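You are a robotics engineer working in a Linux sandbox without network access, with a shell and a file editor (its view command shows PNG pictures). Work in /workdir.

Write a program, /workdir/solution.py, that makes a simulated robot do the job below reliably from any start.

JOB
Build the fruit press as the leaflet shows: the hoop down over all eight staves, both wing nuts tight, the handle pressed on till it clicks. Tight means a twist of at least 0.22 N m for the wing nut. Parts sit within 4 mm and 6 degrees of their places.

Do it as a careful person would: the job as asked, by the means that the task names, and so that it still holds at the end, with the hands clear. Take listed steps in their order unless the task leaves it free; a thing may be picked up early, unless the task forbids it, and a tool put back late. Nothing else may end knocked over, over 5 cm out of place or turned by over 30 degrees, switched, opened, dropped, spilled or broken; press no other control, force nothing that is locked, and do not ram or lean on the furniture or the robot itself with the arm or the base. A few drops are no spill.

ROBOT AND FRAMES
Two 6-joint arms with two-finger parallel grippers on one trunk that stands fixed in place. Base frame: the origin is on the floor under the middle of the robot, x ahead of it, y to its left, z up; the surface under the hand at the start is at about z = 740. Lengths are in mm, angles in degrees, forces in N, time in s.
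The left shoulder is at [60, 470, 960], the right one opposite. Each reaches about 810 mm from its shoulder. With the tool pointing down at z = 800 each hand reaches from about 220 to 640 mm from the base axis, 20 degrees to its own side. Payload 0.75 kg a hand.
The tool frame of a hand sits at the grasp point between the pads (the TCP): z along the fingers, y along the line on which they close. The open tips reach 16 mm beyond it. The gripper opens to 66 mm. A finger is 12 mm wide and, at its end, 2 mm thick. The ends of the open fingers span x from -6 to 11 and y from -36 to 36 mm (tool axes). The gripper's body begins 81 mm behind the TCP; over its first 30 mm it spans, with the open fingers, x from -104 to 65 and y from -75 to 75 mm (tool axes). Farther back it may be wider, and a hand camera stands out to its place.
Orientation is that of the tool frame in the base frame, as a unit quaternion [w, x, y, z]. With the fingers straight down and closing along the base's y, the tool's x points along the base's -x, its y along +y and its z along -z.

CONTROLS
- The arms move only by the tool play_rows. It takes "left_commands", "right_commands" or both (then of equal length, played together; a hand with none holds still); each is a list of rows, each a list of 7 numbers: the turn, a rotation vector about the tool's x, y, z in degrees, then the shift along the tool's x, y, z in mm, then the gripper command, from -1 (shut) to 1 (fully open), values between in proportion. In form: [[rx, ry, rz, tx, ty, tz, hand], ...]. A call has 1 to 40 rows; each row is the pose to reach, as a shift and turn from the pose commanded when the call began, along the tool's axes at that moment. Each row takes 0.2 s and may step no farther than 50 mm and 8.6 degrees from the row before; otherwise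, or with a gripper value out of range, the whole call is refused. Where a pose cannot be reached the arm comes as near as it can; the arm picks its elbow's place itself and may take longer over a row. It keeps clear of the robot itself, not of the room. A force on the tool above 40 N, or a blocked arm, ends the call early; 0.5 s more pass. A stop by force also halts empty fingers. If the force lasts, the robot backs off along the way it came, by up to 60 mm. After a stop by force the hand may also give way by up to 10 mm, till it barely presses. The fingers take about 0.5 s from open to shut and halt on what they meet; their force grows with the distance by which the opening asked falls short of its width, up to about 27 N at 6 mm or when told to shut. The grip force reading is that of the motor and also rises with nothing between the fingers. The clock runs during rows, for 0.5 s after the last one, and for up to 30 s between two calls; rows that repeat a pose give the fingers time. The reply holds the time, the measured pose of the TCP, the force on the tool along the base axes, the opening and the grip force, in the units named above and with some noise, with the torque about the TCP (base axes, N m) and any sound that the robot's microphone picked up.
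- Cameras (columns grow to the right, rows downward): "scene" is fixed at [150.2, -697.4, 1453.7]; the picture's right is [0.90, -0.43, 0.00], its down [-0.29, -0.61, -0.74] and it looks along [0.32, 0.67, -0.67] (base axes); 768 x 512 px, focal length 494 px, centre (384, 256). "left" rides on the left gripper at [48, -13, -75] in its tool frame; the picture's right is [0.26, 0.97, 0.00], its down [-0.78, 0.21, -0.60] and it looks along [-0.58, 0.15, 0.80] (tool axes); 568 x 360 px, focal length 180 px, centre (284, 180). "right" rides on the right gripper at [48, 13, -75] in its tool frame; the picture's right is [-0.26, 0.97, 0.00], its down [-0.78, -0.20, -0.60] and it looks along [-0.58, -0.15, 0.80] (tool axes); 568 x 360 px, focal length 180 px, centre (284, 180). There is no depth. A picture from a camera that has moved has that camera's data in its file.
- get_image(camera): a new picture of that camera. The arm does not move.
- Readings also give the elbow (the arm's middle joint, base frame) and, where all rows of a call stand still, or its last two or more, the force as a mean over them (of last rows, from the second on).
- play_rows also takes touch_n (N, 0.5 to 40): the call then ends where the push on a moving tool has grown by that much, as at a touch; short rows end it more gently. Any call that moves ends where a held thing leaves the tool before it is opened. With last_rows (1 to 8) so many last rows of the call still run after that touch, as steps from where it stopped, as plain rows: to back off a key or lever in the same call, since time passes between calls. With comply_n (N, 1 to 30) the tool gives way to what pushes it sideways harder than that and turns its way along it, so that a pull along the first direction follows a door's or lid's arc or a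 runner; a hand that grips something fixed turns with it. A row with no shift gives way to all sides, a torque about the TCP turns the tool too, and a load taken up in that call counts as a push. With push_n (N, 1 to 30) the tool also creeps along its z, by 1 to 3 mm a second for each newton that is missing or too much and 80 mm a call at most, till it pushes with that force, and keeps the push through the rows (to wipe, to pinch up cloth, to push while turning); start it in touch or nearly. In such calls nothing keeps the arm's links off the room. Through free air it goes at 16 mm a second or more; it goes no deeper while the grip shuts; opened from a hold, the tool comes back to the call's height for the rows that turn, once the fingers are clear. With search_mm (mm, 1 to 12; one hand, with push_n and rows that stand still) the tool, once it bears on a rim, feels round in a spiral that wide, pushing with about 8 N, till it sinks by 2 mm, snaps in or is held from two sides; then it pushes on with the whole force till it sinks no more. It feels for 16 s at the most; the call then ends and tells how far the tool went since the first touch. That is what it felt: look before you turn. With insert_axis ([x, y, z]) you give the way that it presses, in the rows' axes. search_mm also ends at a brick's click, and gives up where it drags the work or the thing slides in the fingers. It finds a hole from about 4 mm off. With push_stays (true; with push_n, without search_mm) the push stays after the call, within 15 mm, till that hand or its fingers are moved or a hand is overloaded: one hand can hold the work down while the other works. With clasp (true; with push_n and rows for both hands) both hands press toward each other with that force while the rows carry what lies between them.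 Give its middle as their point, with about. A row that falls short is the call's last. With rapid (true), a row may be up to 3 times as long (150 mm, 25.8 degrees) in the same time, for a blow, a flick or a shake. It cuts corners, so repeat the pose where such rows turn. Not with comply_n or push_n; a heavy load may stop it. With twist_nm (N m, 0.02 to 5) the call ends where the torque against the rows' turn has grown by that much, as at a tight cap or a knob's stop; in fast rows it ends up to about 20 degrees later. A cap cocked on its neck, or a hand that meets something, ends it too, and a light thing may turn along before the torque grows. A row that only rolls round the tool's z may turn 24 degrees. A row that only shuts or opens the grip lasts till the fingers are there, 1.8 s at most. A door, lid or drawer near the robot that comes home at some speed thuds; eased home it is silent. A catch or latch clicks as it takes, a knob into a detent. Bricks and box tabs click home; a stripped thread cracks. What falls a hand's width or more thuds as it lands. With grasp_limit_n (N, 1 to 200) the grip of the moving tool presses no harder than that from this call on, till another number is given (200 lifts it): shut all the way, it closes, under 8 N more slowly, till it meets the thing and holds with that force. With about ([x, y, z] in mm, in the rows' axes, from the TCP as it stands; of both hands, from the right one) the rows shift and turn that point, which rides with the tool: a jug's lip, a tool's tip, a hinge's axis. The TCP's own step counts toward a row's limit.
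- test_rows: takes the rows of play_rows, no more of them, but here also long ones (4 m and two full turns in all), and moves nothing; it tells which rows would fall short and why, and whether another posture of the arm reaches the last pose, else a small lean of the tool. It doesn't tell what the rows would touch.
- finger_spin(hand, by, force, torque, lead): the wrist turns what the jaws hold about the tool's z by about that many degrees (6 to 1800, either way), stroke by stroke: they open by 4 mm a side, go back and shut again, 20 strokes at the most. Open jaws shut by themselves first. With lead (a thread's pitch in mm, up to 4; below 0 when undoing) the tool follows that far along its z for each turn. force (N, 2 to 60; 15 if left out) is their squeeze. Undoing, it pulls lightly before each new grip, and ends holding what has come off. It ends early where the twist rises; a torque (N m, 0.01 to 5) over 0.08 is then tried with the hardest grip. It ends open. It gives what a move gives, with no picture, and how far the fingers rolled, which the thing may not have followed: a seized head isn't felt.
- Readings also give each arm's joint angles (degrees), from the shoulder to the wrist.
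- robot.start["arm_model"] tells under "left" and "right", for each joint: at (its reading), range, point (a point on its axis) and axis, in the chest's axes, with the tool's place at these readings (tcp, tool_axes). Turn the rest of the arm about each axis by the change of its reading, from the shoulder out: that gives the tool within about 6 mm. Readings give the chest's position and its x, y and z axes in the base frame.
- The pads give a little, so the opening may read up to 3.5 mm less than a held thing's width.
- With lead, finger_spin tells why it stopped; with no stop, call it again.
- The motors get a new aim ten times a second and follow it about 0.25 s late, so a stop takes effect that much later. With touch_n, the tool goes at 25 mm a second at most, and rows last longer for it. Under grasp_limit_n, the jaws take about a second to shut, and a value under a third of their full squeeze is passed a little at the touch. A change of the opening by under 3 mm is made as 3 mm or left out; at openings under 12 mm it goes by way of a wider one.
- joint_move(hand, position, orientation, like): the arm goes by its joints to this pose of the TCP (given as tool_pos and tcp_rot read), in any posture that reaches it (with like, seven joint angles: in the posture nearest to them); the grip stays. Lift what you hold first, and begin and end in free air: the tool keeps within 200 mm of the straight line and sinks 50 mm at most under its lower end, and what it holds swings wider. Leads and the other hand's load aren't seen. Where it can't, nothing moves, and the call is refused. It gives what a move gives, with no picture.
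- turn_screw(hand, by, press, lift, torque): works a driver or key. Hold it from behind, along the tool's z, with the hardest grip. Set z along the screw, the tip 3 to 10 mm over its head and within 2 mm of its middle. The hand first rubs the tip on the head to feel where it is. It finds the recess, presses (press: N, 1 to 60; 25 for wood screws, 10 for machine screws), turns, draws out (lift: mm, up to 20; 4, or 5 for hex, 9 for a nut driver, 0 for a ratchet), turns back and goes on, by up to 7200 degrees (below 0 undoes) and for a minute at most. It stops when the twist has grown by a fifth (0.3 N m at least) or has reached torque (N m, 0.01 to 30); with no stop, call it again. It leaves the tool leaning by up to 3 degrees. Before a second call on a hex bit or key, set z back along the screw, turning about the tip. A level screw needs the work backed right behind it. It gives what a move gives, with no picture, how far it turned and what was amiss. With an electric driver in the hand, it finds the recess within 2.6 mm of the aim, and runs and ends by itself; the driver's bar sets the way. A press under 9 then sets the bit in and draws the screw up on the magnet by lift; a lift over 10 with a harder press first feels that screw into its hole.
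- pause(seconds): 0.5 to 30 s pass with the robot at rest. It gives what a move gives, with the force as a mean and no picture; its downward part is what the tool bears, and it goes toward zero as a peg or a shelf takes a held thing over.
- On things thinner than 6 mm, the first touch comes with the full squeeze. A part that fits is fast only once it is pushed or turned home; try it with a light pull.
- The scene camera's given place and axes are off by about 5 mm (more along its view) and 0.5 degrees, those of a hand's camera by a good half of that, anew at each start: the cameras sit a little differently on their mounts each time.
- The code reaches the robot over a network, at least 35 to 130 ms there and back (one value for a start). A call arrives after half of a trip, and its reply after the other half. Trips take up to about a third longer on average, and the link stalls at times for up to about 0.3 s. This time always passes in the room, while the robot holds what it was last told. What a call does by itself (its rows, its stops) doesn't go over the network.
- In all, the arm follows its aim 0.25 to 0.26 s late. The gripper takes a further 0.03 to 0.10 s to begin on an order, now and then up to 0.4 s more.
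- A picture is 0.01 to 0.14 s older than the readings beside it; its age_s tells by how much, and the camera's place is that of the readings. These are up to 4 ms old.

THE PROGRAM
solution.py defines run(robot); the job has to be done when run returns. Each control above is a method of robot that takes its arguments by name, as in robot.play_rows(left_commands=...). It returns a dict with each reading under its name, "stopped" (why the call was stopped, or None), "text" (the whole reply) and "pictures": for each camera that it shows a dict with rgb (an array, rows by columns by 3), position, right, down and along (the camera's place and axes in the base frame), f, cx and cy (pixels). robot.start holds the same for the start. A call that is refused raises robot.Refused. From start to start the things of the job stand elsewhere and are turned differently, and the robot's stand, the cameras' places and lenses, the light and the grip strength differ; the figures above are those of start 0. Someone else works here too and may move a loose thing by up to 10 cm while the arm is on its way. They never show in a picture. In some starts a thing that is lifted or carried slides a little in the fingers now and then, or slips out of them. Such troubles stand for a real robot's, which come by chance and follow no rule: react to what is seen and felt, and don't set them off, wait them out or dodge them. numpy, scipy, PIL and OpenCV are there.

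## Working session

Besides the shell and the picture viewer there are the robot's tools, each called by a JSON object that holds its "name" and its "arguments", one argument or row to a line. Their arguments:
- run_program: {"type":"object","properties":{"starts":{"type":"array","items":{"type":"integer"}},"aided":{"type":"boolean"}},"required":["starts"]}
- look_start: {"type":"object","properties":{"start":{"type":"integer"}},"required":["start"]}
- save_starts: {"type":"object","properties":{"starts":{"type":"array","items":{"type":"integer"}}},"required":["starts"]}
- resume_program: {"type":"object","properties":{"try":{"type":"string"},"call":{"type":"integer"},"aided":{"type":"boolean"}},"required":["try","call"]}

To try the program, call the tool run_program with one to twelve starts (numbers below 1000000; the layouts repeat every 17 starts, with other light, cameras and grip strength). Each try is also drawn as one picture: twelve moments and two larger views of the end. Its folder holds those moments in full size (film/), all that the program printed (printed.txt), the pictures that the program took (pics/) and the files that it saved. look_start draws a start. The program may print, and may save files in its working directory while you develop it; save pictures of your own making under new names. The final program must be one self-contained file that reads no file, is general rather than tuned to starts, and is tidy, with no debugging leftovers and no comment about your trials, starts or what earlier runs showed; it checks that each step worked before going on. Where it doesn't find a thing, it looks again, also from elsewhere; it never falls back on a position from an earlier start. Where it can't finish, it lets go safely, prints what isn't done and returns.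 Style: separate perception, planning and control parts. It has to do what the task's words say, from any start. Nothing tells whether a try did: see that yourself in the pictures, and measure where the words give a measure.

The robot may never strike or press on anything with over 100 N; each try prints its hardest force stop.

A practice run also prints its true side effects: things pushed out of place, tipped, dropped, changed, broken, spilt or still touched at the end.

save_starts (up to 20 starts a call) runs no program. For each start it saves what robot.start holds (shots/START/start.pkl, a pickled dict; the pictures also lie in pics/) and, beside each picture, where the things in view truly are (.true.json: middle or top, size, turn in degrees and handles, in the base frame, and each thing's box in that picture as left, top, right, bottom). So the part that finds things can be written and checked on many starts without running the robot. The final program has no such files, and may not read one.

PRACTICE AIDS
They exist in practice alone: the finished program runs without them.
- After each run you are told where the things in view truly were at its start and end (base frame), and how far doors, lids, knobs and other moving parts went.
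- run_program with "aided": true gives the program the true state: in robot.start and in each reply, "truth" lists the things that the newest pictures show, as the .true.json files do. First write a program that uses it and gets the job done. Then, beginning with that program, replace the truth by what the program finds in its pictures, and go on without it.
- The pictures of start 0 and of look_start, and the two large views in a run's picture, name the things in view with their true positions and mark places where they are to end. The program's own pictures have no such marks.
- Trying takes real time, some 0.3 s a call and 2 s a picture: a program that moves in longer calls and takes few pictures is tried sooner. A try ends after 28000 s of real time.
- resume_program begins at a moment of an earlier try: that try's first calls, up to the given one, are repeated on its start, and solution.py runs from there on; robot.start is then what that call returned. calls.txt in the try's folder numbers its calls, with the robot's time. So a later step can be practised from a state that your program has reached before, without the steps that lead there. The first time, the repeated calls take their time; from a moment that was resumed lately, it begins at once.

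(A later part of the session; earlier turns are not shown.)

```bash
cd /workdir && cat src/d_view.py src/e_track.py src/e_where.py
```

```text
# =============================================================================
# Perception: pictures, and the fitting of shapes to them
# =============================================================================

def ramp(value, low, high):
    return np.clip((value - low) / (high - low), 0, 1)


def camera_of(picture):
    axes = np.c_[picture["right"], picture["down"], picture["along"]]
    return pose(Rotation.from_matrix(axes).as_matrix(), picture["position"])


def sample(image, pixels):
    pixels = pixels.astype(np.float32)
    return cv2.remap(image, pixels[..., 0], pixels[..., 1], cv2.INTER_LINEAR, borderMode=cv2.BORDER_REPLICATE)


class View:
    """One picture with its camera, its gradients and a map of each colour."""

    def __init__(self, picture, camera=None, tool=None, gap=None):
        self.camera = camera_of(picture) if camera is None else camera
        self.tool, self.gap = tool, gap
        self.f = picture["f"]
        self.middle = np.array([picture["cx"], picture["cy"]]) - 0.5
        self.rgb = np.asarray(picture["rgb"], np.float32)
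        self.size = self.rgb.shape[:2]
        smooth = cv2.GaussianBlur(self.rgb, (0, 0), 0.6)
        level = 45 + 0.5 * cv2.GaussianBlur(self.rgb.max(2), (0, 0), 2.0)[..., None]
        self.slopes = [cv2.Scharr(smooth, -1, dx, 1 - dx, scale=1 / 32) / level for dx in (1, 0)]
        self.hidden = np.zeros(self.size, np.uint8)
        if tool is not None:
            self.hide(fingers_at(tool, gap), 3)
        self.cues = self._colour_maps(smooth)

    def _colour_maps(self, smooth):
        rows, columns = np.mgrid[0:self.size[0]:4, 0:self.size[1]:4]
        spots = self.on_plane(np.stack([columns, rows], -1), TABLE_Z)
        colours = smooth[rows, columns]
        plain = (self.hidden[rows, columns] == 0) & (np.ptp(colours, axis=-1) < 0.4 * colours.max(-1))
        table = plain & (np.abs(spots[..., 0] - 460) < 200) & (np.abs(spots[..., 1]) < 560)
        chosen = colours[table if table.sum() > 200 else self.hidden[rows, columns] == 0]
        chosen = chosen[chosen.sum(1) >= np.percentile(chosen.sum(1), 35)]
        self.balanced = smooth / np.maximum(np.median(chosen, axis=0), 1)
        r, g, b = cv2.split(self.balanced.astype(np.float32))
        redness, yellowness = (r - g) / (r + g + 0.08), (g - b) / (g + b + 0.08)
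        pits = 1 - g / (cv2.morphologyEx(g, cv2.MORPH_CLOSE, np.ones((7, 7), np.uint8)) + 1e-3)
        yellow = ramp(yellowness, 0.09, 0.16) * ramp(redness, 0.30, 0.22) * ramp(r, 0.15, 0.25)
        return {"red": ramp(redness, 0.16, 0.28),
                "wood": yellow * ramp(redness, 0.01, 0.05),
                "brass": yellow * ramp(yellowness, 0.16, 0.30),
                "black": ramp(np.maximum(r, g), 0.62, 0.38) * ramp(redness, 0.3, 0.2),
                "speckled": ramp(cv2.blur(np.minimum(pits, 0.12), (5, 5)), 0.01, 0.06)}

    def project(self, points):
        local = apply(inv(self.camera), points)
        return self.middle + self.f * local[..., :2] / np.maximum(local[..., 2:], 1.0)

    def rays(self, pixels):
        local = (np.asarray(pixels, float) - self.middle) / self.f
        return np.concatenate([local, np.ones_like(local[..., :1])], -1) @ self.camera[:3, :3].T

    def on_plane(self, pixels, z):
        rays = self.rays(pixels)
        return self.camera[:3, 3] + rays * (z - self.camera[2, 3]) / np.minimum(rays[..., 2:], -1e-3)

    def shows(self, pixels, margin=2):
        x, y = np.round(pixels).astype(int).T
        inside = (x >= margin) & (y >= margin) & (x < self.size[1] - margin) & (y < self.size[0] - margin)
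        inside[inside] = self.hidden[y[inside], x[inside]] == 0
        return inside

    def mask(self, shape, place, colour=None):
        """The pixels that a shape, or its bodies of one colour, would cover."""
        local = apply(inv(self.camera) @ place, shape.vertices)
        pixels = np.clip(self.project(apply(place, shape.vertices)), -2e4, 2e4)
        corners = local[shape.triangles]
        facing = (np.cross(corners[:, 1] - corners[:, 0], corners[:, 2] - corners[:, 0]) * corners[:, 0]).sum(1) < 0
        facing &= corners[..., 2].min(1) > 2
        if colour in shape.colours:
            facing &= shape.triangle_tint == shape.colours.index(colour)
        image = np.zeros(self.size, np.uint8)
        for triangle in np.round(pixels[shape.triangles[facing]] * 16).astype(np.int32):
            cv2.fillConvexPoly(image, triangle, 1, shift=4)
        return image

    def covered(self, things, margin):
        masks = [self.mask(shape, place) for shape, place in things] + [np.zeros(self.size, np.uint8)]
        return cv2.dilate(np.bitwise_or.reduce(masks), np.ones((2 * margin + 1,) * 2, np.uint8))

    def hide(self, things, margin):
        """Leaves what lies behind these things out of all later fits."""
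        self.hidden |= self.covered(things, margin)


def blocked(points, corners):
    """Which points lie behind any of the triangles; all in the camera's frame."""
    normals = np.cross(corners[:, 1] - corners[:, 0], corners[:, 2] - corners[:, 0])
    offsets = (normals * corners[:, 0]).sum(1)
    corners, normals, offsets = corners[offsets < 0], normals[offsets < 0], offsets[offsets < 0]
    rays = unit(points).astype(np.float32)
    within = np.ones((len(points), len(corners)), bool)
    for k in range(3):
        within &= rays @ np.cross(corners[:, k], corners[:, (k + 1) % 3]).astype(np.float32).T < 0
    ray, face = np.nonzero(within)
    reach = offsets[face] / np.minimum((rays[ray] * normals[face]).sum(1), -1e-9)
    result = np.zeros(len(points), bool)
    result[ray[reach < norm(points[ray], axis=1) - 0.8]] = True
    return result


class Outline:
    """The edge points of a shape that a view should show, and the edges found near them."""

    def __init__(self, view, shape, place, reach, others=()):
        self.view = view
        local = inv(view.camera) @ place
        points = apply(local, shape.points)
        facing = np.einsum("nkj,nj->nk", shape.normals @ local[:3, :3].T, unit(points))
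        limb = (facing[:, 0] < 0) != (facing[:, 1] < 0)
        pixels = view.project(apply(place, shape.points))
        index = np.flatnonzero((limb | shape.sharp & (facing.min(1) < 0)) & (points[:, 2] > 15) & view.shows(pixels))
        corners = np.vstack([apply(inv(view.camera) @ at, body.vertices)[body.triangles]
                             for body, at in [(shape, place), *others]])
        self.index = index = index[~blocked(points[index], corners)]
        self.points, self.pixels = shape.points[index], pixels[index]
        self.count = len(index)
        if not self.count:
            return
        steps = view.project(apply(place, self.points + 0.1 * shape.steps[index])) - self.pixels
        self.weight = np.minimum(norm(steps, axis=1) * 10 / 3.0, 1.0)
        self.across = unit(steps[:, ::-1] * (1, -1))
        offsets = np.arange(-reach - 2, reach + 3)
        line = self.pixels[:, None] + offsets[:, None] * self.across[:, None]
        self._find_edges(line, offsets)
        self._weigh_by_colour(line, shape, place, others)

    def _find_edges(self, line, offsets):
        slope_x, slope_y = (sample(slope, line) for slope in self.view.slopes)
        nx, ny = self.across[:, 0, None, None], self.across[:, 1, None, None]
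        strength = norm(slope_x * nx + slope_y * ny, axis=2)
        straight = strength - 0.7 * norm(slope_y * nx - slope_x * ny, axis=2)
        before, here, after = strength[:, 1:-3], strength[:, 2:-2], strength[:, 3:-1]
        peak = (here > before) & (here >= after) & (sample(self.view.hidden, line[:, 2:-2]) == 0)
        self.offsets = offsets[2:-2] + 0.5 * (after - before) / np.maximum(2 * here - before - after, 1e-6) * peak
        self.merit = peak * (0.7 * ramp(straight[:, 2:-2], 0.012, 0.05) + 0.3 * ramp(straight[:, 2:-2], 0.05, 0.2))

    def _weigh_by_colour(self, line, shape, place, others):
        """An edge counts for less where the colours beside it are not the expected ones."""
        self.border = np.zeros(self.count, bool)
        for tint, colour in enumerate(shape.colours):
            mine = shape.tint[self.index] == tint
            if colour not in self.view.cues or not mine.any():
                continue
            mask = self.view.mask(shape, place, colour)
            for body, at in others:
                if colour in body.colours:
                    mask |= self.view.mask(body, at, colour)
            cue = sample(self.view.cues[colour], line[mine])
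            sides = [sample(mask, (self.pixels[mine] + s * self.across[mine])[:, None]) for s in (-2.0, 2.0)]
            for covered, seen in zip(sides, (cue[:, :-4], cue[:, 4:])):
                self.merit[mine] *= np.where(covered > 0, 0.15 + 0.85 * seen, 1 - 0.7 * seen)
            self.border[mine] = (sides[0] != sides[1])[:, 0]

    def moved(self, place):
        return ((self.view.project(apply(place, self.points)) - self.pixels) * self.across).sum(1)

    def match(self, place, blur):
        """Each point's distance to the edges near it, and how much that counts."""
        gaps = self.offsets - self.moved(place)[:, None]
        shares = self.merit * np.exp(-0.5 * (gaps / blur) ** 2)
        total = shares.sum(1)
        return (shares * gaps).sum(1) / (total + 1e-9), total / (total + 0.15) * self.weight

    def jacobian(self, place):
        local = inv(self.view.camera) @ place
        points = apply(local, self.points)
        depth = np.maximum(points[:, 2:], 1.0)
        pull = np.c_[self.across, -(self.across * points[:, :2]).sum(1, keepdims=True) / depth] * self.view.f / depth
        pull = pull @ local[:3, :3]
        return np.c_[pull, np.radians(np.cross(self.points, pull))]


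def spread(place, shifts, turns, frame=None):
    """The covariance of a pose's twist, from errors along and about the axes of a frame."""
    frame = pose(position=place[:3, 3]) if frame is None else frame
    local = inv(place) @ frame
    lever = np.radians(np.cross(local[:3, :3].T, -local[:3, 3]).T)
    mapping = np.block([[local[:3, :3], lever], [np.zeros((3, 3)), local[:3, :3]]])
    mapping = mapping * np.r_[np.broadcast_to(shifts, 3), np.broadcast_to(turns, 3)]
    return mapping @ mapping.T + 1e-6 * np.eye(6)


class Fit:
    """A shape's pose as fitted to the edges in one or more views, held by a prior."""

    def __init__(self, views, shape, prior, covariance, others=(), start=None, blurs=(3.0, 1.6, 0.8)):
        self.place = prior if start is None else start
        self.support, self.seen, self.covariance = 0.0, 0.0, covariance
        stiffness = inv(covariance)
        for blur in blurs:
            outlines = [Outline(view, shape, self.place, int(2.5 * blur) + 1, others) for view in views]
            self.outlines = outlines = [outline for outline in outlines if outline.count > 3]
            if not outlines:
                return
            for share in (1.0, 1.0, 0.9, 0.8, 0.7, 0.7):
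                normal, pull = stiffness.copy(), -stiffness @ twist(inv(prior) @ self.place)
                for outline in outlines:
                    gaps, weights = outline.match(self.place, blur * share)
                    weights = weights / max(blur, 1.0) ** 2 * np.where(outline.border, 1.0, min(1.0, 1 / blur))
                    jacobian = outline.jacobian(self.place)
                    normal += jacobian.T @ (jacobian * weights[:, None])
                    pull += jacobian.T @ (gaps * weights)
                self.place = self.place @ untwist(np.linalg.solve(normal, pull))
        self.covariance = inv(normal)
        self.seen = sum(outline.weight.sum() for outline in outlines)
        self.support = sum(outline.match(self.place, 0.7)[1].sum() for outline in outlines) / self.seen


def slide_match(view, shape, place, reach, colour):
    """Slides a shape's patch of one colour over the picture; gives the best pose and its score."""
    mask = view.mask(shape, place, colour)
    if mask.sum() < 12:
        return place, -1.0
    width = int(np.clip(0.2 * np.sqrt(mask.sum()), 2, 7))
    template = mask * 2.0 - cv2.dilate(mask, np.ones((2 * width + 1,) * 2, np.uint8))
    x, y, w, h = cv2.boundingRect((template != 0).astype(np.uint8))
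    evidence = np.pad((2 * view.cues[colour] - 1) * (view.hidden == 0), reach).astype(np.float32)
    patch = template[y:y + h, x:x + w].astype(np.float32)
    scores = cv2.matchTemplate(evidence[y:y + h + 2 * reach, x:x + w + 2 * reach], patch, cv2.TM_CCORR)
    steps = np.arange(-reach, reach + 1) / reach
    scores = scores / np.abs(patch).sum() - 0.03 * (steps[:, None] ** 2 + steps ** 2)
    row, column = np.unravel_index(scores.argmax(), scores.shape)
    pixel = np.array([columns.mean(), rows.mean()])
    old, new = unit(view.rays(np.array([pixel, pixel + (column - reach, row - reach)])))
    distance = norm(apply(place, shape.centre) - view.camera[:3, 3])
    return shift(*(new - old) * distance) @ place, scores.max()



def nearby(thing, things, reach=260.0):
    return [(item.shape, item.place) for item in things if item is not thing and norm(item.centre - thing.centre) < reach]


def best_fit(view, shape, prior, covariance, others, starts, blurs, enough):
    """Fits from one start after another, till a fit is good enough."""
    best = None
    for start in starts:
        fit = Fit([view], shape, prior, covariance, others, start, blurs)
        if best is None or fit.support > best.support:
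            best = fit
        if best.support > enough:
            break
    return best


def scattered(place, covariance, count):
    steps = np.random.default_rng(0).multivariate_normal(np.zeros(6), covariance, count)
    return [place] + [place @ untwist(step) for step in steps]


def track(view, thing, others, shifts=1.5, turns=0.4):
    """Fits a thing near where it is taken to be; the hand's own pose may be off by so much."""
    prior = thing.levelled()
    centre = shift(*thing.centre)
    covariance = (spread(prior, shifts, turns, view.tool)
                  + spread(prior, (thing.doubt, thing.doubt, 0), (0, 0, 60 * thing.doubt / thing.shape.radius), centre))
    distance = norm(thing.centre - view.camera[:3, 3])
    reach = view.f * norm([thing.doubt / distance, shifts / distance, math.radians(turns)])
    starts = scattered(thing.place, covariance, 4)
    if reach > 4 and thing.colour in view.cues:
        starts.insert(0, slide_match(view, thing.shape, thing.place, int(3 * reach), thing.colour)[0])
    blurs = [blur for blur in (7.0, 4.5) if blur < 1.3 * reach] + [2.8, 1.6, 0.9]
    return best_fit(view, thing.shape, prior, covariance, others, starts, blurs, 0.62)


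def track_resting(view, thing, others, **doubts):
    """The fit and the rest of a thing that may have rolled over; a wrong rest also shows as a wrong height."""
    def merit(pair):
        fit, twin = pair
        height = (apply(fit.place, twin.shape.centre) - apply(twin.levelled(), twin.shape.centre))[2]
        return fit.support - 0.004 * height ** 2

    fit, twin = max([(track(view, twin, others, **doubts), twin) for twin in (thing, *thing.tumbled())], key=merit)
    return fit, twin.rest


def track_held(view, thing, gripped, held, slack=1.0):
    """Fits a thing in the fingers.  gripped and held are its pose in the tool's frame as taken and as last seen."""
    prior = view.tool @ gripped
    covariance = slack ** 2 * spread(prior, (3.0, 0.6, 3.0), (1.5, 4.0, 2.5), view.tool @ shift(3, 0, 8))
    starts = [view.tool @ held] + scattered(prior, covariance, round(5 * slack))
    return best_fit(view, thing.shape, prior, covariance, (), starts, (7.0, 4.5, 2.8, 1.6, 0.9)[slack < 2:], 0.62)


def track_spun(view, nut):
    """Fits a nut on its post, whichever way it has been turned."""
    covariance = spread(nut.place, (3, 3, 2), (1, 1, 200), shift(*nut.centre))
    starts = [nut.place @ rot_z(angle) for angle in (0, 30, -30, 60, -60, 90)]
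    return best_fit(view, NUT, nut.place, covariance, (), starts, (7.0, 4.5, 2.8, 1.6, 0.9), 0.7)


def sits_alike(thing, place):
    """Whether a seen pose is the thing's noted one, within what a picture can tell."""
    askew = 0 if len(thing.kind.symmetry) > 4 or thing.name == "nut" else norm(turn_of(inv(thing.place) @ place))
    return (norm(apply(place, thing.shape.centre) - thing.centre) < 5
            and max(angle_between(place[:3, 2], thing.place[:3, 2]), askew) < 6)


MAP_STEP = 2.0
MAP = np.stack(np.meshgrid(np.arange(140, 940, MAP_STEP), np.arange(-760, 760, MAP_STEP), indexing="ij"), -1)


def overview(views, colour, height, known):
    """How much the views agree on a colour at each spot of a level slice; known things are left out."""
    spots = np.concatenate([MAP, np.full((*MAP.shape[:2], 1), TABLE_Z + height)], -1).astype(np.float32)
    total, weights = 0.0, 0.0
    for view in views:
        local = apply(inv(view.camera), spots)
        pixels = view.middle + view.f * local[..., :2] / np.maximum(local[..., 2:], 1.0)
        open_part = np.pad(1 - (view.hidden | view.covered(known, 3))[1:-1, 1:-1], 1)
        weight = sample(open_part, pixels) * (local[..., 2] > 20) * (view.f ** 2 / (local ** 2).sum(-1)) ** 1.5
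        total, weights = total + weight * (2 * sample(view.cues[colour], pixels) - 1), weights + weight
    return (total / (weights + 0.004)).astype(np.float32)


def table_front(views):
    """How far ahead of the robot the table begins."""
    beyond = np.maximum.reduce([overview(views, colour, 0, ()) for colour in ("red", "wood", "black")])
    profile = np.median(beyond[:100, np.abs(MAP[0, :, 1]) < 350], axis=1)
    return MAP[np.argmax(profile[:-6] - profile[6:]) + 3, 0, 0]


def outline_from_above(kind, place):
    """A template of a part's patch of colour as seen from above, with a border, and the patch's height."""
    shape, half = kind.shape, int(kind.shape.radius / MAP_STEP) + 8
    mine = shape.triangles[[kind.colour not in shape.colours or shape.colours[tint] == kind.colour
                            for tint in shape.triangle_tint]]
    corners = apply(place, shape.vertices)[mine] - (*apply(place, shape.centre)[:2], 0)
    mask = np.zeros((2 * half + 1,) * 2, np.uint8)
    for triangle in np.round((corners[..., 1::-1] / MAP_STEP + half) * 16).astype(np.int32):
        cv2.fillConvexPoly(mask, triangle, 1, shift=4)
    border = cv2.dilate(mask, np.ones((13, 13), np.uint8)) - cv2.dilate(mask, np.ones((3, 3), np.uint8))
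    areas = np.abs(np.cross(corners[:, 1] - corners[:, 0], corners[:, 2] - corners[:, 0])[:, 2])
    return (mask / mask.sum() - border / border.sum()).astype(np.float32) / 2, np.average(corners[..., 2].mean(1), weights=areas)


def guesses(kind, rest, views, known, count):
    """The likeliest spots for a part that rests so, each with a score and its likeliest poses."""
    yaws = np.arange(0, 360 / (len(kind.symmetry) if rest[2, 2] > 0.99 else 1), 15 if kind.shape.radius < 40 else 7.5)
    templates = [outline_from_above(kind, rot_z(yaw) @ rest) for yaw in yaws]
    evidence = overview(views, kind.colour, templates[0][1], known)
    scores = np.array([cv2.filter2D(evidence, -1, template) for template, _ in templates])
    best = scores.max(0)
    for _ in range(count):
        cell = np.unravel_index(best.argmax(), best.shape)
        spot, by_yaw = MAP[cell], scores[(slice(None), *cell)]
        places = [on_table(*spot, yaw) @ shift(*-apply(rest, kind.shape.centre)[:2]) @ rest
                  for yaw in yaws[np.argsort(-by_yaw)]]
        yield float(best[cell]), places
        best[norm(MAP - spot, axis=-1) < kind.shape.radius] = -1
        if best.max() < by_yaw.max() - 0.2:
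            return


def clearest(views, thing, things, count):
    """The views that show most of a thing."""
    def pixels(view):
        distance = norm(thing.centre - view.camera[:3, 3])
        before = [(item.shape, item.place) for item in things
                  if item is not thing and norm(item.centre - view.camera[:3, 3]) < distance]
        mask = view.mask(thing.shape, thing.place)
        return np.count_nonzero(mask > (view.hidden | view.covered(before, 0))) if mask.any() else 0

    areas = np.array([pixels(view) for view in views])
    return [views[k] for k in np.argsort(-areas)[:count] if areas[k] > max(40, 0.25 * areas.max())]


def confirm(thing, views, things, **doubts):
    """Fits a guessed thing to the views that show it best, and tells how well its edges agree with them."""
    fits = [track(view, thing, nearby(thing, things), **doubts) for view in clearest(views, thing, things, 3)]
    if not any(fit.seen for fit in fits):
        return 0.0
    thing.place = max(fits, key=lambda fit: fit.support ** 3 * fit.seen).place
    thing.place = thing.levelled()
    return np.average([fit.support for fit in fits], weights=[fit.seen for fit in fits])


def candidates(kind, views, things, **doubts):
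    """Where a part of this kind may be, apart from the known things, each with its merit."""
    known = [(thing.shape, thing.place) for thing in things]
    for rest in kind.rests:
        for score, places in guesses(kind, rest, views, known, 3):
            tried = []
            for place in places:
                if score > 0.25 and all(norm(turn_of(inv(place) @ earlier)) > kind.confusion for earlier in tried):
                    tried += [place @ same for same in kind.symmetry]
                    thing = Thing(kind, place, rest, 4.0)
                    yield score, confirm(thing, views, things, **doubts), thing


def find(kind, views, things, **doubts):
    """The likeliest part of this kind that is not among the known things; None if the views show none."""
    found = [(score + support, thing) for score, support, thing in candidates(kind, views, things, **doubts)
             if support > 0.4 and score + support > 0.95]
    return max(found, key=lambda pair: pair[0])[1] if found else None


def fit_errors(views, sightings, foot):
    """The errors of both arms' readings and the foot's pose, from the foot's poses in the tools' frames."""
    doubts = np.tile([0.7, 0.7, 0.7, 2.5, 2.0, 2.5, 4, 4, 4, 1.5, 1.5, 1.5], 2)

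    def residuals(x):
        errors = dict(zip(HANDS, x[:24].reshape(2, 12)))
        misses = [twist(inv(true_tool(view.hand, view.joints, errors[view.hand])) @ on_table(*x[24:]) @ inv(seen))
                  for view, seen in zip(views, sightings)]
        return np.r_[(np.array(misses) / (1, 1, 1, 0.2, 0.2, 0.2)).ravel(), x[:24] / doubts]

    x = least_squares(residuals, np.r_[np.zeros(24), planar(foot)], loss="soft_l1", f_scale=2.0).x
    return dict(zip(HANDS, x[:24].reshape(2, 12))), on_table(*x[24:])


def calibrate(views, foot):
    """Finds the errors of the arms' readings from their views of the foot, and corrects the views; or gives None."""
    for doubt, shifts, turns in ((6.0, 5.0, 3.0), (2.0, 2.5, 1.0), (1.0, 1.5, 0.5)):
        foot.doubt = doubt
        fits = {view: track(view, foot, (), shifts, turns) for view in views}
        good = [view for view in views if fits[view].support > 0.5 and fits[view].seen > 150]
        if not good:
            return None
        errors, foot.place = fit_errors(good, [inv(view.tool) @ fits[view].place for view in good], foot.place)
        for view in views:
            tool = true_tool(view.hand, view.joints, errors[view.hand])
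            view.camera, view.tool = tool @ inv(view.tool) @ view.camera, tool
    return errors if all(sum(view.hand == hand for view in good) >= 3 for hand in HANDS) else None
```

```bash
cd /workdir && cat src/f_plan.py
```

```text
# =============================================================================
# Planning: clearances, grasps, routes, and where to draw the foot
# =============================================================================

TRAVEL_MARGIN, STOP_COST = 22.0, 5.0
STATION = (360.0, 0.0, 90.0)
STAND = np.array([(x, y, z) for x in (150, 185) for y in range(-600, 601, 15) for z in (745, 765, 785)], float)


def cloud_of(things):
    return np.vstack([STAND] + [apply(thing.place, thing.shape.cloud) for thing in things])


def arm_clearance(hand, joints, solid, cloud, limit):
    forearm = elbow_of(hand, joints) @ rot_y(joints[2] - CRANK)
    return min(solid.clearance(forward(hand, joints), cloud, limit), FOREARM_SOLID.clearance(forearm, cloud, limit))


def posture_cost(hand, tools):
    """How awkward the worst of these poses is for the arm; infinite if one is out of reach."""
    reach = max(stretch(hand, tool) for tool in tools)
    if reach > FULL_REACH - 3:
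        return np.inf
    joints = np.array([inverse(hand, tool) for tool in tools])
    if not all(allowed(row + way * 1.5) for row in joints for way in (-1, 1)):
        return np.inf
    strains = [(reach - 555) / 25, (40 - joints[:, 4].min()) / 12, (np.abs(joints[:, 5]).max() - 130) / 30,
               np.abs(joints[:, 3]).max() / 70, (joints[:, 1].max() - 62) / 3, angle_between(tools[0][:3, 2], -UP) / 60]
    return (np.maximum(strains, 0) ** 2).sum()


class Berth:
    """A pose in which a thing may be left, on a base or on the table.  The base guides it from the height of entry."""

    def __init__(self, base, local, entry=0.0, cost=0.0):
        self.base, self.local, self.entry, self.cost = base, local, entry, cost
        self.lift = max(30.0, entry + 20)

    @property
    def place(self):
        return self.base.place @ self.local if self.base else self.local

    def holds(self, thing):
        return thing.seat is self.base and norm(apply(self.place, thing.shape.centre) - thing.centre) < 12


def berths(kind, base, local, entry=0.0, cost=0.0):
    return [Berth(base, local @ same, entry, cost) for same in kind.symmetry]


def pockets(foot):
    return [berths(KINDS["stave"], foot, rot_z(-90) @ same @ shift(0, POCKET_RADIUS, FLOOR_Z), WALL_TOP - FLOOR_Z)
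            for same in turns(8)]


def slots(rack):
    return [berths(KINDS["stave"], rack, shift(x, y, 11.5), 14.5) for x, y in RACK_SLOTS]


def all_holds(kind):
    return {(hand, grasp): grasp.cost for hand in HANDS for grasp in kind.grasps}


def nearest_hand(point):
    return min(HANDS, key=lambda hand: norm(point - SHOULDER[hand]))


class Stance:
    """The hand at a berth, to take or leave a thing there: whether it fits, and how wide it may open."""

    def __init__(self, hand, grasp, berth, taking):
        self.hand, self.grasp, self.berth, self.place = hand, grasp, berth, berth.place
        self.tilt, self.cost, self.opening = UPRIGHT if taking or grasp.tilt is None else grasp.tilt, np.inf, None
        if self.tilt is not UPRIGHT and (berth.base or self.place[2, 2] < 0.99):
            return
        self.tool = self.place @ self.tilt @ (grasp.approach if taking else grasp.tool)
        if self.tool[2, 2] < -0.4 and stretch(hand, self.tool) < FULL_REACH:
            self.tools = [self.tool, shift(z=berth.lift) @ self.tool, self.tool @ shift(z=-25), self.tool @ shift(z=-55)]
            self.cost = berth.cost + posture_cost(hand, self.tools)

    def check(self, around, own):
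        """Adds the cost of tight room, among the things around and at the part itself."""
        whole = np.vstack([around, apply(self.place @ self.tilt, own)])
        joints = [inverse(self.hand, tool) for tool in self.tools]
        shut = gripper_solid(self.hand, round(self.grasp.width))
        carried = arm_clearance(self.hand, joints[1], shut, around, 8)
        best = np.inf
        for spare in (36, 24) if self.grasp.skew else (24, 16, 10, 7):
            opening = min(round(self.grasp.width) + spare, 66)
            solid = gripper_solid(self.hand, opening)
            room = min([carried] + [arm_clearance(self.hand, joints[k], solid, whole, 8) for k in (0, 2, 3)])
            cost = ((8 - room) / 3) ** 2 if room > 1.0 else np.inf
            if cost < best:
                best, self.opening = cost, opening
            if room >= 8 or carried <= 1.0:
                break
        self.cost += best
        return self


def cheapest(stances, around, own, bound=np.inf):
    """The cheapest of the stances that the hand has room for; None if there is none under the bound."""
    best, patience = None, 6
    for stance in sorted(stances, key=lambda stance: stance.cost):
        patience -= best is not None
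        if stance.cost >= bound or patience < 0:
            break
        if stance.check(around, own).cost < bound:
            best, bound = stance, stance.cost
    return best


class Errand:
    """The ways to leave a thing at any of some berths: the best stance for each hand and grasp."""

    def __init__(self, kind, targets, around, holds):
        self.kind, self.around, self.ends = kind, around, []
        for (hand, grasp), cost in holds.items():
            end = cheapest([Stance(hand, grasp, berth, False) for berth in targets], around, kind.shape.cloud)
            if end:
                end.cost += cost
                self.ends.append(end)
        self.ends.sort(key=lambda end: end.cost)

    def transfer(self, origins):
        """The cost and the two stances of the best way from one of these berths."""
        best = np.inf, None, None
        for end in self.ends:
            start = cheapest([Stance(end.hand, end.grasp, berth, True) for berth in origins],
                             self.around, self.kind.shape.cloud, best[0] - end.cost)
            if start:
                best = start.cost + end.cost, start, end
        return best


def plan_transfer(thing, targets, stops, others, last_holds, holds, content):
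    """The first transfer on the best way to one of the targets; it is the only one if that costs less than content.

    stops gives berths at which the thing may change hands or grasps, in groups that differ only by its symmetry.
    """
    here = inv(thing.seat.place) @ thing.place if thing.seat else thing.place
    around, origins = cloud_of(others), berths(thing.kind, thing.seat, here, thing.entry)
    errand = Errand(thing.kind, targets, around, last_holds)
    best = errand.transfer(origins)
    for _ in range(2):
        if best[0] < content:
            break
        onward = [(group, errand.transfer(group)[0]) for group in stops()]
        errand = Errand(thing.kind, [Berth(berth.base, berth.local, berth.entry, cost + STOP_COST)
                                     for group, cost in onward if cost < best[0] for berth in group], around, holds)
        best, content = min(best, errand.transfer(origins), key=lambda way: way[0]), 3 * content
    return best


def sweep(first, second, step=1.5):
    count = int(np.abs((second - first) * (1, 1, 1, 0.6, 0.6, 0.4)).max() / step) + 1
    return [first + (second - first) * (k + 1) / count for k in range(count)]


def postures_near(hand, joints, count):
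    """Postures by which an arm may get away from this one: none, the plain ones, or so many chance ones."""
    if count != 1:
        return joints + np.random.default_rng(0).normal((0, -12, 5, 0, 0, 0), (8, 10, 15, 12, 15, 15), (count, 6))
    tool = forward(hand, joints)
    moves = [shift(z=50) @ tool, shift(z=100) @ tool, tool @ shift(z=-70)]
    moves += [shift(*side[:2, 0] * 30, 20) @ tool for side in turns(8)]
    straight = [inverse(hand, moved) for moved in moves if reachable(hand, moved)]
    return straight + [np.clip(posture + (0, -angle, 0, 0, angle, 0), *(JOINT_RANGE + (1, -1)).T)
                       for posture in [joints] + straight[:3] for angle in (9, 18, 30)]


def plan_route(hand, start, goal, solid, cloud, widening):
    """Postures from start to goal that keep clear of the cloud, the more so the farther from the ends; or None."""
    ends = [(forward(hand, joints)[:3, 3], arm_clearance(hand, joints, solid, cloud, TRAVEL_MARGIN))
            for joints in (start, goal)]

    def clear(joints):
        point = forward(hand, joints)[:3, 3]
        margin = min([TRAVEL_MARGIN] + [room - 3 + widening * max(0, norm(point - end) - 25) for end, room in ends])
        return arm_clearance(hand, joints, solid, cloud, TRAVEL_MARGIN + 1) >= margin

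    @functools.cache
    def free(first, second):
        steps = sweep(nodes[first], nodes[second])
        return all(clear(joints) for joints in steps[len(steps) // 2::6] + steps)

    nodes = [start, goal]
    for count in (0, 1, 150):
        nodes += [joints for end in (start, goal) for joints in postures_near(hand, end, count)
                  if allowed(joints) and joints[2] > CRANK + 15 and clear(joints)]
        lengths = norm((np.array(nodes)[:, None] - nodes) * (1, 1, 1, 0.4, 0.4, 0.2), axis=-1) + 2
        for _ in range(400):
            before, route = dijkstra(lengths, indices=1, return_predecessors=True)[1], [0]
            while before[route[-1]] >= 0:
                route.append(before[route[-1]])
            shut = next((leg for leg in zip(route, route[1:]) if not free(*sorted(leg))), None)
            if len(route) == 1:
                break
            if not shut:
                return [nodes[k] for k in route[1:]]
            lengths[shut] = lengths[shut[::-1]] = 0
    return None


def handy_places(thing, hand, others, front, rest, keep_out=np.zeros((0, 2))):
    """Free places on the table from which a hand can take a thing with ease, each as a group of berths."""
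    spots = np.array([(x, y) for x in range(290, 561, 15) for y in range(-555, 511, 15)], float)
    size = norm((apply(rest, thing.shape.vertices) - apply(rest, thing.shape.centre))[:, :2], axis=1).max()
    room = distance_map(np.vstack([cloud_of(others)[:, :2], keep_out]))[cells_of(spots)] - size
    reach = norm(spots - SHOULDER[hand][:2], axis=1)
    cost = ((np.maximum(70 - room, 0) / 20) ** 2 + (np.maximum(np.abs(reach - 420) - 70, 0) / 35) ** 2
            + norm(spots - thing.centre[:2], axis=1) / 300 + (np.maximum(np.abs(spots[:, 1]) - 450, 0) / 70) ** 2)
    cost[(room < 20) | (reach > 600) | (spots[:, 0] - size < max(front + 25, 255))] = np.inf
    groups = []
    for _ in range(7):
        spot, least = spots[cost.argmin()], cost.min()
        for yaw in (0, 35, -35, 70, -70)[:1 if len(thing.kind.symmetry) > 4 else 5] if np.isfinite(least) else ():
            place = on_table(*spot, heading(spot - SHOULDER[hand][:2]) - 90 + yaw) @ rest
            place = shift(*(spot - apply(place, thing.shape.centre)[:2])) @ place
            groups.append(berths(thing.kind, None, place, 0, least + (yaw / 35) ** 2))
        cost[norm(spots - spot, axis=1) < 70] = np.inf
    return groups


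def parked(hand):
    return outward(hand, (235, -SENSE[hand] * 440, 1090))


def overlooking(point, target, roll=0.0):
    """The tool at a point, turned so that the target lies in the clear part of its camera's picture."""
    sight = np.asarray(target, float) - point
    lean = min(angle_between(sight, -UP) - 18, 35)
    return shift(*point) @ rot_z(heading(sight)) @ rot_y(-lean) @ POINTING_DOWN @ rot_z(roll)


def survey_poses(hand):
    """Poses high over the table from which a hand's camera sees all of its half and the middle."""
    mirror = np.array([1, -SENSE[hand], 1])
    return [overlooking(point * mirror, (*target, TABLE_Z + 30) * mirror, roll) for point, target, roll in (
        ((300, 430, 1060), (450, 430), 0), ((420, 330, 1050), (660, 330), 0), ((480, 270, 1050), (500, -40), 25),
        ((300, 330, 1060), (480, 0), 0), ((330, 110, 1050), (520, -60), -30), ((290, 20, 1000), (500, -40), 20))]


def lookouts(hand, spot, cloud):
    """Poses from which a hand's camera sees a spot from near by, each from another side."""
    for side in (0, 55, -55):
        frame = shift(*spot) @ rot_z(heading(SHOULDER[hand] - spot) + side)
        for distance, height in sorted(itertools.product((70, 130, 200, 280), (130, 190, 260, 330)), key=norm):
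            tool = overlooking(apply(frame, (distance, 0, height)), spot)
            if tool[0, 3] > 220 and posture_cost(hand, [tool]) < 5 and arm_clearance(
                    hand, inverse(hand, tool), gripper_solid(hand, 66), cloud, 40) > 30:
                yield tool
                break


FOOTPRINT = np.array([(0, 0, 86), (100, 0, 20), (-100, 0, 20), (0, 102, 14), (0, -102, 14),
                      *[(x, y, 16) for x in (-70, 70) for y in (-70, 70)]], float)
GRID_CORNER, GRID_SIZE, GRID_STEP = np.array([100.0, -700.0]), (200, 350), 4.0


def cells_of(points):
    cells = np.round((points[..., :2] - GRID_CORNER) / GRID_STEP).astype(int)
    return np.clip(cells[..., 0], 0, GRID_SIZE[0] - 1), np.clip(cells[..., 1], 0, GRID_SIZE[1] - 1)


def distance_map(points):
    """How far each spot of the table is from the nearest of the points, seen from above."""
    free = np.ones(GRID_SIZE, np.uint8)
    free[cells_of(points)] = 0
    return cv2.distanceTransform(free, cv2.DIST_L2, 5) * GRID_STEP


def planar(place):
    return np.array([place[0, 3], place[1, 3], heading(place[:2, 0])])


def spots_on_foot(states, local):
    """Where points of the foot lie for each of its states (x, y, yaw)."""
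    spots = (states[..., :1] + 1j * states[..., 1:2]
             + np.exp(1j * np.radians(states[..., 2:])) * (local[:, 0] + 1j * local[:, 1]))
    return np.stack([spots.real, spots.imag], -1)


def foot_room(states, distances):
    return (distances[cells_of(spots_on_foot(states, FOOTPRINT))] - FOOTPRINT[:, 2]).min(-1)


def swept(states):
    """Points round all that the foot covers in these states, with some room to spare."""
    edge = np.vstack([circle(radius + 8, 0, 24)[:, :2] + (x, y) for x, y, radius in FOOTPRINT] + [(0, 0)])
    return spots_on_foot(np.array(states), edge).reshape(-1, 2)


def softly(excess):
    return np.where(excess < 1.5, excess ** 2, 3 * excess - 2.25)


def station_cost(states, stave_hand, front):
    """How badly the foot stands for the work: both posts have to be in reach from straight above."""
    overhang = np.maximum(front + 26 - spots_on_foot(states, FOOTPRINT[-4:])[..., 0].min(-1), 0)
    posts = spots_on_foot(states, np.array([(POST_X, 0), (-POST_X, 0)]))
    post_reach = np.minimum(*[norm(posts - SHOULDER[hand][:2], axis=-1) for hand in HANDS])
    cost = softly(np.maximum(post_reach - 520, 0) / 12).sum(-1) + (np.maximum(355 - states[..., 0], 0) / 8) ** 2
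    for hand in HANDS:
        cost += softly(np.maximum(norm(states[..., :2] - SHOULDER[hand][:2], axis=-1) - 555, 0) / 25)
    toward = SHOULDER[stave_hand][:2] - states[..., :2]
    askew = wrap(np.degrees(np.arctan2(toward[..., 1], toward[..., 0])) - states[..., 2], 180)
    return cost + (np.maximum(np.abs(askew) - 10, 0) / 25) ** 2 + (overhang / 3) ** 2


def drawn(states, angles, ways, count):
    """The foot's states, 10 mm apart, as its rim is pinched at these angles and drawn these ways."""
    path = [states + 0.0 * np.stack([angles + ways] * 3, -1)]
    for _ in range(count):
        radial = np.radians(path[-1][..., 2] + angles)
        spin = 10 * np.sin(np.radians(ways) - radial) * RIM_RADIUS / (RIM_RADIUS ** 2 + 100.0 ** 2)
        path.append(path[-1] + np.stack([10 * np.cos(np.radians(ways)) + spin * RIM_RADIUS * np.sin(radial),
                                         10 * np.sin(np.radians(ways)) - spin * RIM_RADIUS * np.cos(radial),
                                         np.degrees(spin)], -1))
    return np.stack(path, -2)


def best_rim_stance(foot, hand, angle, around):
    """The best pinch on the foot's rim at this angle; one that is skew to the rim slips more easily."""
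    stances = []
    for skew, yaw in itertools.product((0, 7, 14, 21), (90, -90)):
        for grasp in pinch("rim", (0, 0, 0), yaw, 6, 5, range(-30, 31, 10), (skew / 6) ** 2, best=0):
            grasp.tool = grasp.approach = rot_z(angle) @ shift(RIM_RADIUS, 0, RIM_TOP - 4) @ rot_y(skew) @ grasp.tool
            stances.append(Stance(hand, grasp, Berth(None, foot.place, 0, grasp.cost), True))
    return cheapest(stances, around, foot.shape.cloud)


def has_room(stance, place, around, margin):
    tool = place @ stance.grasp.tool
    return reachable(stance.hand, shift(z=40) @ tool) and reachable(stance.hand, tool) and arm_clearance(
        stance.hand, inverse(stance.hand, tool), gripper_solid(stance.hand, stance.opening), around, 20) > margin


def too_soft(hand, paths, angles, ways):
    """Where a pull runs too far across the line to the shoulder: an arm is soft that way, the more so far out."""
    radial = np.radians(paths[..., 2] + angles[..., None])
    offsets = paths[..., 0] + 1j * paths[..., 1] + RIM_RADIUS * np.exp(1j * radial) - complex(*SHOULDER[hand][:2])
    across = np.abs(np.sin(np.angle(offsets) - np.radians(ways)[:, None]))
    return np.maximum.accumulate(across > (410 / np.abs(offsets)) ** 2, -1)


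def plan_draw(foot, fixed, loose, stave_hand, front):
    """The best next pull on the foot: its stance, the states on the way, and the things that lie in it; or None."""
    angles, ways = np.arange(0, 360, 10.0), np.arange(0, 360, 4.0)
    fixed = cloud_of(fixed)
    paths = drawn(planar(foot.place), angles[:, None], ways, 30)
    cost = station_cost(paths, stave_hand, front)
    cost[cost > cost[0, 0, 0] - 1.5] = np.inf
    cost += 0.03 * np.arange(31)
    room = foot_room(paths, distance_map(fixed))
    cost[np.minimum.accumulate(room, -1) < min(25, room[0, 0, 0] - 2)] = np.inf
    touched = {}
    for thing in loose:
        room = foot_room(paths, distance_map(apply(thing.place, thing.shape.cloud)))
        touched[thing] = np.minimum.accumulate(room, -1) < min(22, room[0, 0, 0] - 2)
        cost += touched[thing] * {"nut": 0.3, "disc": 0.3}.get(thing.name, 4.0)
    cost = np.array([np.where(too_soft(hand, paths, angles[:, None], ways), np.inf, cost) for hand in HANDS])
    stances = {}
    while np.isfinite(cost.min()):
        side, row, way, count = np.unravel_index(cost.argmin(), cost.shape)
        if (side, row) not in stances:
            stance = stances[side, row] = best_rim_stance(foot, HANDS[side], angles[row], fixed)
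            cost[side, row] += 0.6 * max(stance.cost - 5, 0) if stance else np.inf
            continue
        stance, path = stances[side, row], paths[row, way, :count + 1]
        cramped = [k for k, state in enumerate(path) if not has_room(stance, on_table(*state), fixed, 10)]
        if not cramped:
            return stance, path, [thing for thing in touched if touched[thing][row, way, count]]
        cost[side, row, np.arange(way - 2, way + 3) % len(ways), cramped[0]:] = np.inf
    return None
```

```bash
cd /workdir && cat src/h_control.py
```

```text
# =============================================================================
# Control: the arms, the grippers and the cameras
# =============================================================================

class Trouble(Exception):
    """A step did not go as it should."""


class Stopped(Trouble):
    """A move ended early."""


class Misplaced(Trouble):
    """A thing does not lie as the plan took it to."""


class Unfinished(Exception):
    """The job cannot be carried on."""


class OutOfReach(Unfinished):
    """No hand can bring a thing where it should go."""


def tool_of(reply, hand):
    w, x, y, z = reply[hand + "_tcp_rot"]
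    return pose(Rotation.from_quat([x, y, z, w]).as_matrix(), reply[hand + "_tool_pos"])


def true_tool(hand, joints, errors):
    """Where the tool is at these readings, given the errors of the joints, the stand and the tool."""
    return shift(*errors[6:9]) @ forward(hand, joints + errors[:6]) @ shift(*errors[9:])


def lag_of(joints, way):
    """How far the aims lead the joints by weight and friction when these move up (1) or down (-1)."""
    load = 0.0025 * (1.2 * UPPER_ARM * math.sin(math.radians(joints[1] + CRANK))
                     + 0.7 * FOREARM * math.sin(math.radians(joints[1] + joints[2])))
    return np.array([0, -0.3 - load, -0.35, 0, -0.15, 0]) + way * np.array([0.12, 0.85 * max(load - 0.3, 0.1), 0.25, 0, 0, 0.1])


class Arm:
    """One arm.  Poses are true ones, as far as the errors of its readings are known."""

    def __init__(self, robot, hand):
        self.robot, self.hand = robot, hand
        self.errors, self.trim, self.way = np.zeros(12), np.zeros(6), np.zeros(6)
        self.read(robot.start)
        self.aim = self.wanted = self.joints
        self.opening, self.load, self.adrift = 66.0, None, False
        self.grasp = self.gripped = self.held = self.mount = self.given_mount = None

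    @property
    def tool(self):
        return true_tool(self.hand, self.joints, self.errors)

    @property
    def rolled(self):
        """The aim of the last joint, counted about the tool's z."""
        return SENSE[self.hand] * self.aim[5]

    @property
    def touching(self):
        return self.force[2] > 7.5

    @property
    def gave_way(self):
        """Whether the arm is far from its aim and yet does not strain toward it: the robot has dropped the aim."""
        lag = norm((forward(self.hand, self.aim - lag_of(self.aim, 0)) - forward(self.hand, self.joints))[:3, 3])
        return lag > 35 and norm(self.force) < 0.2 * (lag - 15)

    def joints_for(self, tool):
        return inverse(self.hand, shift(*-self.errors[6:9]) @ tool @ shift(*-self.errors[9:])) - self.errors[:6]

    def lead_for(self, force):
        """How far the aims have to lead the joints for the fingertips to push with this force."""
        return jacobian(self.hand, self.joints, FINGERTIP)[:3].T @ force / STIFFNESS

    def read(self, reply):
        self.reply, self.joints = reply, inverse(self.hand, tool_of(reply, self.hand))
        self.gap = max(reply[self.hand + "_finger_gap"], 0.0)
        self.force = np.array(reply[self.hand + "_contact_force"])
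        self.torque = reply[self.hand + "_wrist_torque"][2]

    def call(self, name, **arguments):
        try:
            self.read(getattr(self.robot, name)(**arguments))
        except self.robot.Refused as refusal:
            raise Trouble(f"{name} was refused: {refusal}") from refusal
        return self.reply

    def jump(self, joints):
        """Goes to a posture by the robot's own joint move, after which its aim is known exactly."""
        tool = forward(self.hand, joints)
        x, y, z, w = Rotation.from_matrix(tool[:3, :3]).as_quat().tolist()
        self.call("joint_move", hand=self.hand, position=tool[:3, 3].tolist(), orientation=[w, x, y, z],
                  like=list(self.reply[self.hand + "_joint angles"]))
        self.aim, self.wanted, self.trim, self.adrift = joints, self.joints, np.zeros(6), False

    def play(self, aims, **options):
        """Runs through the aims, one a row."""
        while aims:
            start, rows = inv(forward(self.hand, self.aim)), []
            for aim in aims[:40]:
                change = twist(start @ forward(self.hand, aim))
                if rows and norm(change[3:]) > 172:
                    break
                rows.append([*change[3:].tolist(), *change[:3].tolist(), self.opening / 33.0 - 1])
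            reply = self.call("play_rows", **{self.hand + "_commands": rows}, **options)
            self.aim, aims = aims[len(rows) - 1], aims[len(rows):]
            if reply["stopped"] or "out of reach" in reply["text"] or self.gave_way:
                self.aim, self.wanted, self.trim, self.adrift = self.joints, self.joints, np.zeros(6), True
                raise Stopped(reply["stopped"] or "the arm fell short of a pose")

    def follow(self, postures, stride=36.0, **options):
        """Runs through the postures on straight lines of the joints."""
        aims, last = [], self.aim
        for posture in np.clip(postures, *AIM_RANGE.T):
            for count in itertools.count(1):
                leg = [last + (posture - last) * k / count for k in range(count + 1)]
                tools = [forward(self.hand, joints) for joints in leg]
                steps = np.array([twist(inv(a) @ b) for a, b in zip(tools, tools[1:])])
                if norm(steps[:, :3], axis=1).max() < stride and norm(steps[:, 3:], axis=1).max() < 8.2:
                    break
            aims, last = aims + leg[1:], posture
        self.play(aims, **options)

    def glide(self, postures):
        """Runs through postures at speed."""
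        self.trim = 0.5 * self.trim
        legs = zip([self.joints] + postures, postures)
        self.follow([end + self.trim + lag_of(end, np.sign(end - start)) for start, end in legs])
        self.way = np.sign(postures[-1] - ([self.joints] + postures)[-2])
        self.wanted = postures[-1]
        self.trim += 0.4 * (self.wanted - self.joints)

    def step(self, target, gain=0.6, stride=12.0, **options):
        """Goes straight to a pose; the aim leads by the joints' friction and by what they have lagged so far."""
        start = true_tool(self.hand, self.wanted, self.errors)
        count = int(norm(target[:3, 3] - start[:3, 3]) / 25) + 1
        line = [self.joints_for(between(start, target, k / count)) for k in range(count + 1)]
        way = np.where(np.abs(line[-1] - self.joints) > 0.12, np.sign(line[-1] - self.joints), self.way)
        line = line if (way != self.way)[:3].any() and norm(target[:3, 3] - start[:3, 3]) > 6 else line[1:]
        self.follow([joints + self.trim + lag_of(joints, way) for joints in line], stride, **options)
        self.wanted, self.way = line[-1], way
        self.trim = np.clip(self.trim + gain * (self.wanted - self.joints), -MOST_TRIM, MOST_TRIM)

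    def haul(self, target, force):
        """Goes slowly to a pose against a force.  The aim must not lead too far, or the arm counts as blocked."""
        inward = unit((SHOULDER[self.hand] - target[:3, 3]) * (1, 1, 0))
        across = np.cross(UP, inward) * (force @ np.cross(UP, inward))
        self.wanted = self.joints_for(target)
        for share in np.linspace(0, 1, 11):
            aim = self.wanted + self.lead_for(force - share * across) + lag_of(self.wanted, np.array([0, 1, 0, 0, 0, 0]))
            if norm((forward(self.hand, aim) - forward(self.hand, self.joints))[:3, 3]) < MOST_LAG:
                break
        self.follow([aim], stride=5)

    def miss(self, target, points=(FINGERTIP,)):
        """How far the worst of some points of the tool is from its place."""
        return max(apply(self.tool, points) - apply(target, points), key=norm)

    def settle(self, target, points=(FINGERTIP,), across=1.0, upward=2.0, tries=5):
        """Steps to a pose till some points of the tool are as near to their places as asked, or it touches."""
        for _ in range(tries):
            self.step(target)
            miss = self.miss(target, points)
            if self.touching or norm(miss[:2]) < across and abs(miss[2]) < upward:
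                break
        if norm(miss) > 18:
            self.adrift = True
            raise Trouble("the hand does not get to its place")

    def probe(self, start, target):
        """Goes from one pose to another by small steps, or till it touches."""
        count = int(norm((target - start)[:3, 3]) / 3.6) + 1
        for k in range(count):
            self.step(between(start, target, (k + 1) / count), gain=0.5)
            if self.touching:
                break

    def ease(self):
        """Aims where the arm is, so that it neither creeps nor presses."""
        self.wanted, self.trim, self.way = self.joints, np.zeros(6), np.zeros(6)
        self.follow([self.joints + lag_of(self.joints, self.way)])

    def grip(self, opening, **options):
        self.opening = float(np.clip(opening, 0, 66))
        self.play([self.aim] * 2, **options)
        return self.gap

    def roll(self, angle, stride, **options):
        """Turns the last joint alone."""
        count = math.ceil(abs(angle - self.rolled) / stride)
        self.play([np.r_[self.aim[:5], last] for last in np.linspace(self.aim[5], SENSE[self.hand] * angle, count + 1)[1:]],
                  **options)
        self.wanted = np.r_[self.wanted[:5], self.aim[5]]

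    def lift(self, height):
        tool = self.tool
        for step in (8, 18):
            self.step(shift(z=step) @ tool, stride=6)
        self.settle(shift(z=height) @ tool, across=8, upward=5, tries=3)

    def lower(self, tool, depth, points):
        """Goes down from a pose till it is that much lower, or firmly meets something."""
        target, stalls = shift(z=-depth) @ tool, 0
        self.probe(tool, target)
        while self.miss(target, points)[2] > 2.0 and stalls < 2 and self.force[2] < 13:
            before = self.miss(target, points)[2]
            self.step(target, gain=0.5)
            stalls += before - self.miss(target, points)[2] < 0.7

    def release(self, opening):
        """Opens the fingers and draws them straight back."""
        self.ease()
        self.grip(opening)
        self.load, tool = None, self.tool
        self.step(tool @ shift(z=-22))
        self.step(tool @ shift(z=-55), stride=30)

    def withdraw(self):
        """Gets a little clear of the work: upward with a load, backward without."""
        self.ease()
        for length in (40, 20):
            tool = shift(z=length) @ self.tool if self.load else self.tool @ shift(z=-length)
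            if reachable(self.hand, tool):
                self.step(tool)
                break
        self.regain()

    def regain(self):
        """After a stop the robot's aim is known only roughly; in free air this makes it exact again."""
        if self.adrift:
            self.jump(self.joints + lag_of(self.joints, 0))

    def look(self):
        picture = self.robot.get_image(camera=self.hand)["pictures"][self.hand]
        self.joints = inverse(self.hand, camera_of(picture) @ inv(self.given_mount))
        view = View(picture, self.tool @ self.mount, self.tool, self.gap)
        view.hand, view.joints = self.hand, self.joints
        return view

    def find_mount(self):
        """Finds where the camera truly sits, from the fingers in its first picture."""
        view, tool = View(self.robot.start["pictures"][self.hand]), tool_of(self.robot.start, self.hand)
        self.given_mount = inv(tool) @ view.camera
        fit = Fit([view], jaws_shape(self.gap), tool, spread(tool, (2.5, 2.5, 4), 0.3, view.camera),
                  blurs=(10, 7, 5, 3, 2, 1, 1))
        self.mount = inv(fit.place) @ view.camera
        return fit.support


STIFFNESS = np.array([1.35, 3.5, 2.8, 0.6, 0.8, 0.3])
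AIM_RANGE = np.array([[-70, 110], [-75, 69.7], [CRANK + 6, 170], [-130, 130], [5, 125.5], [-174, 174]])
MOST_LAG = 74.0
MOST_TRIM = np.array([1.2, 2.2, 2.2, 2.5, 2.0, 2.0])
```

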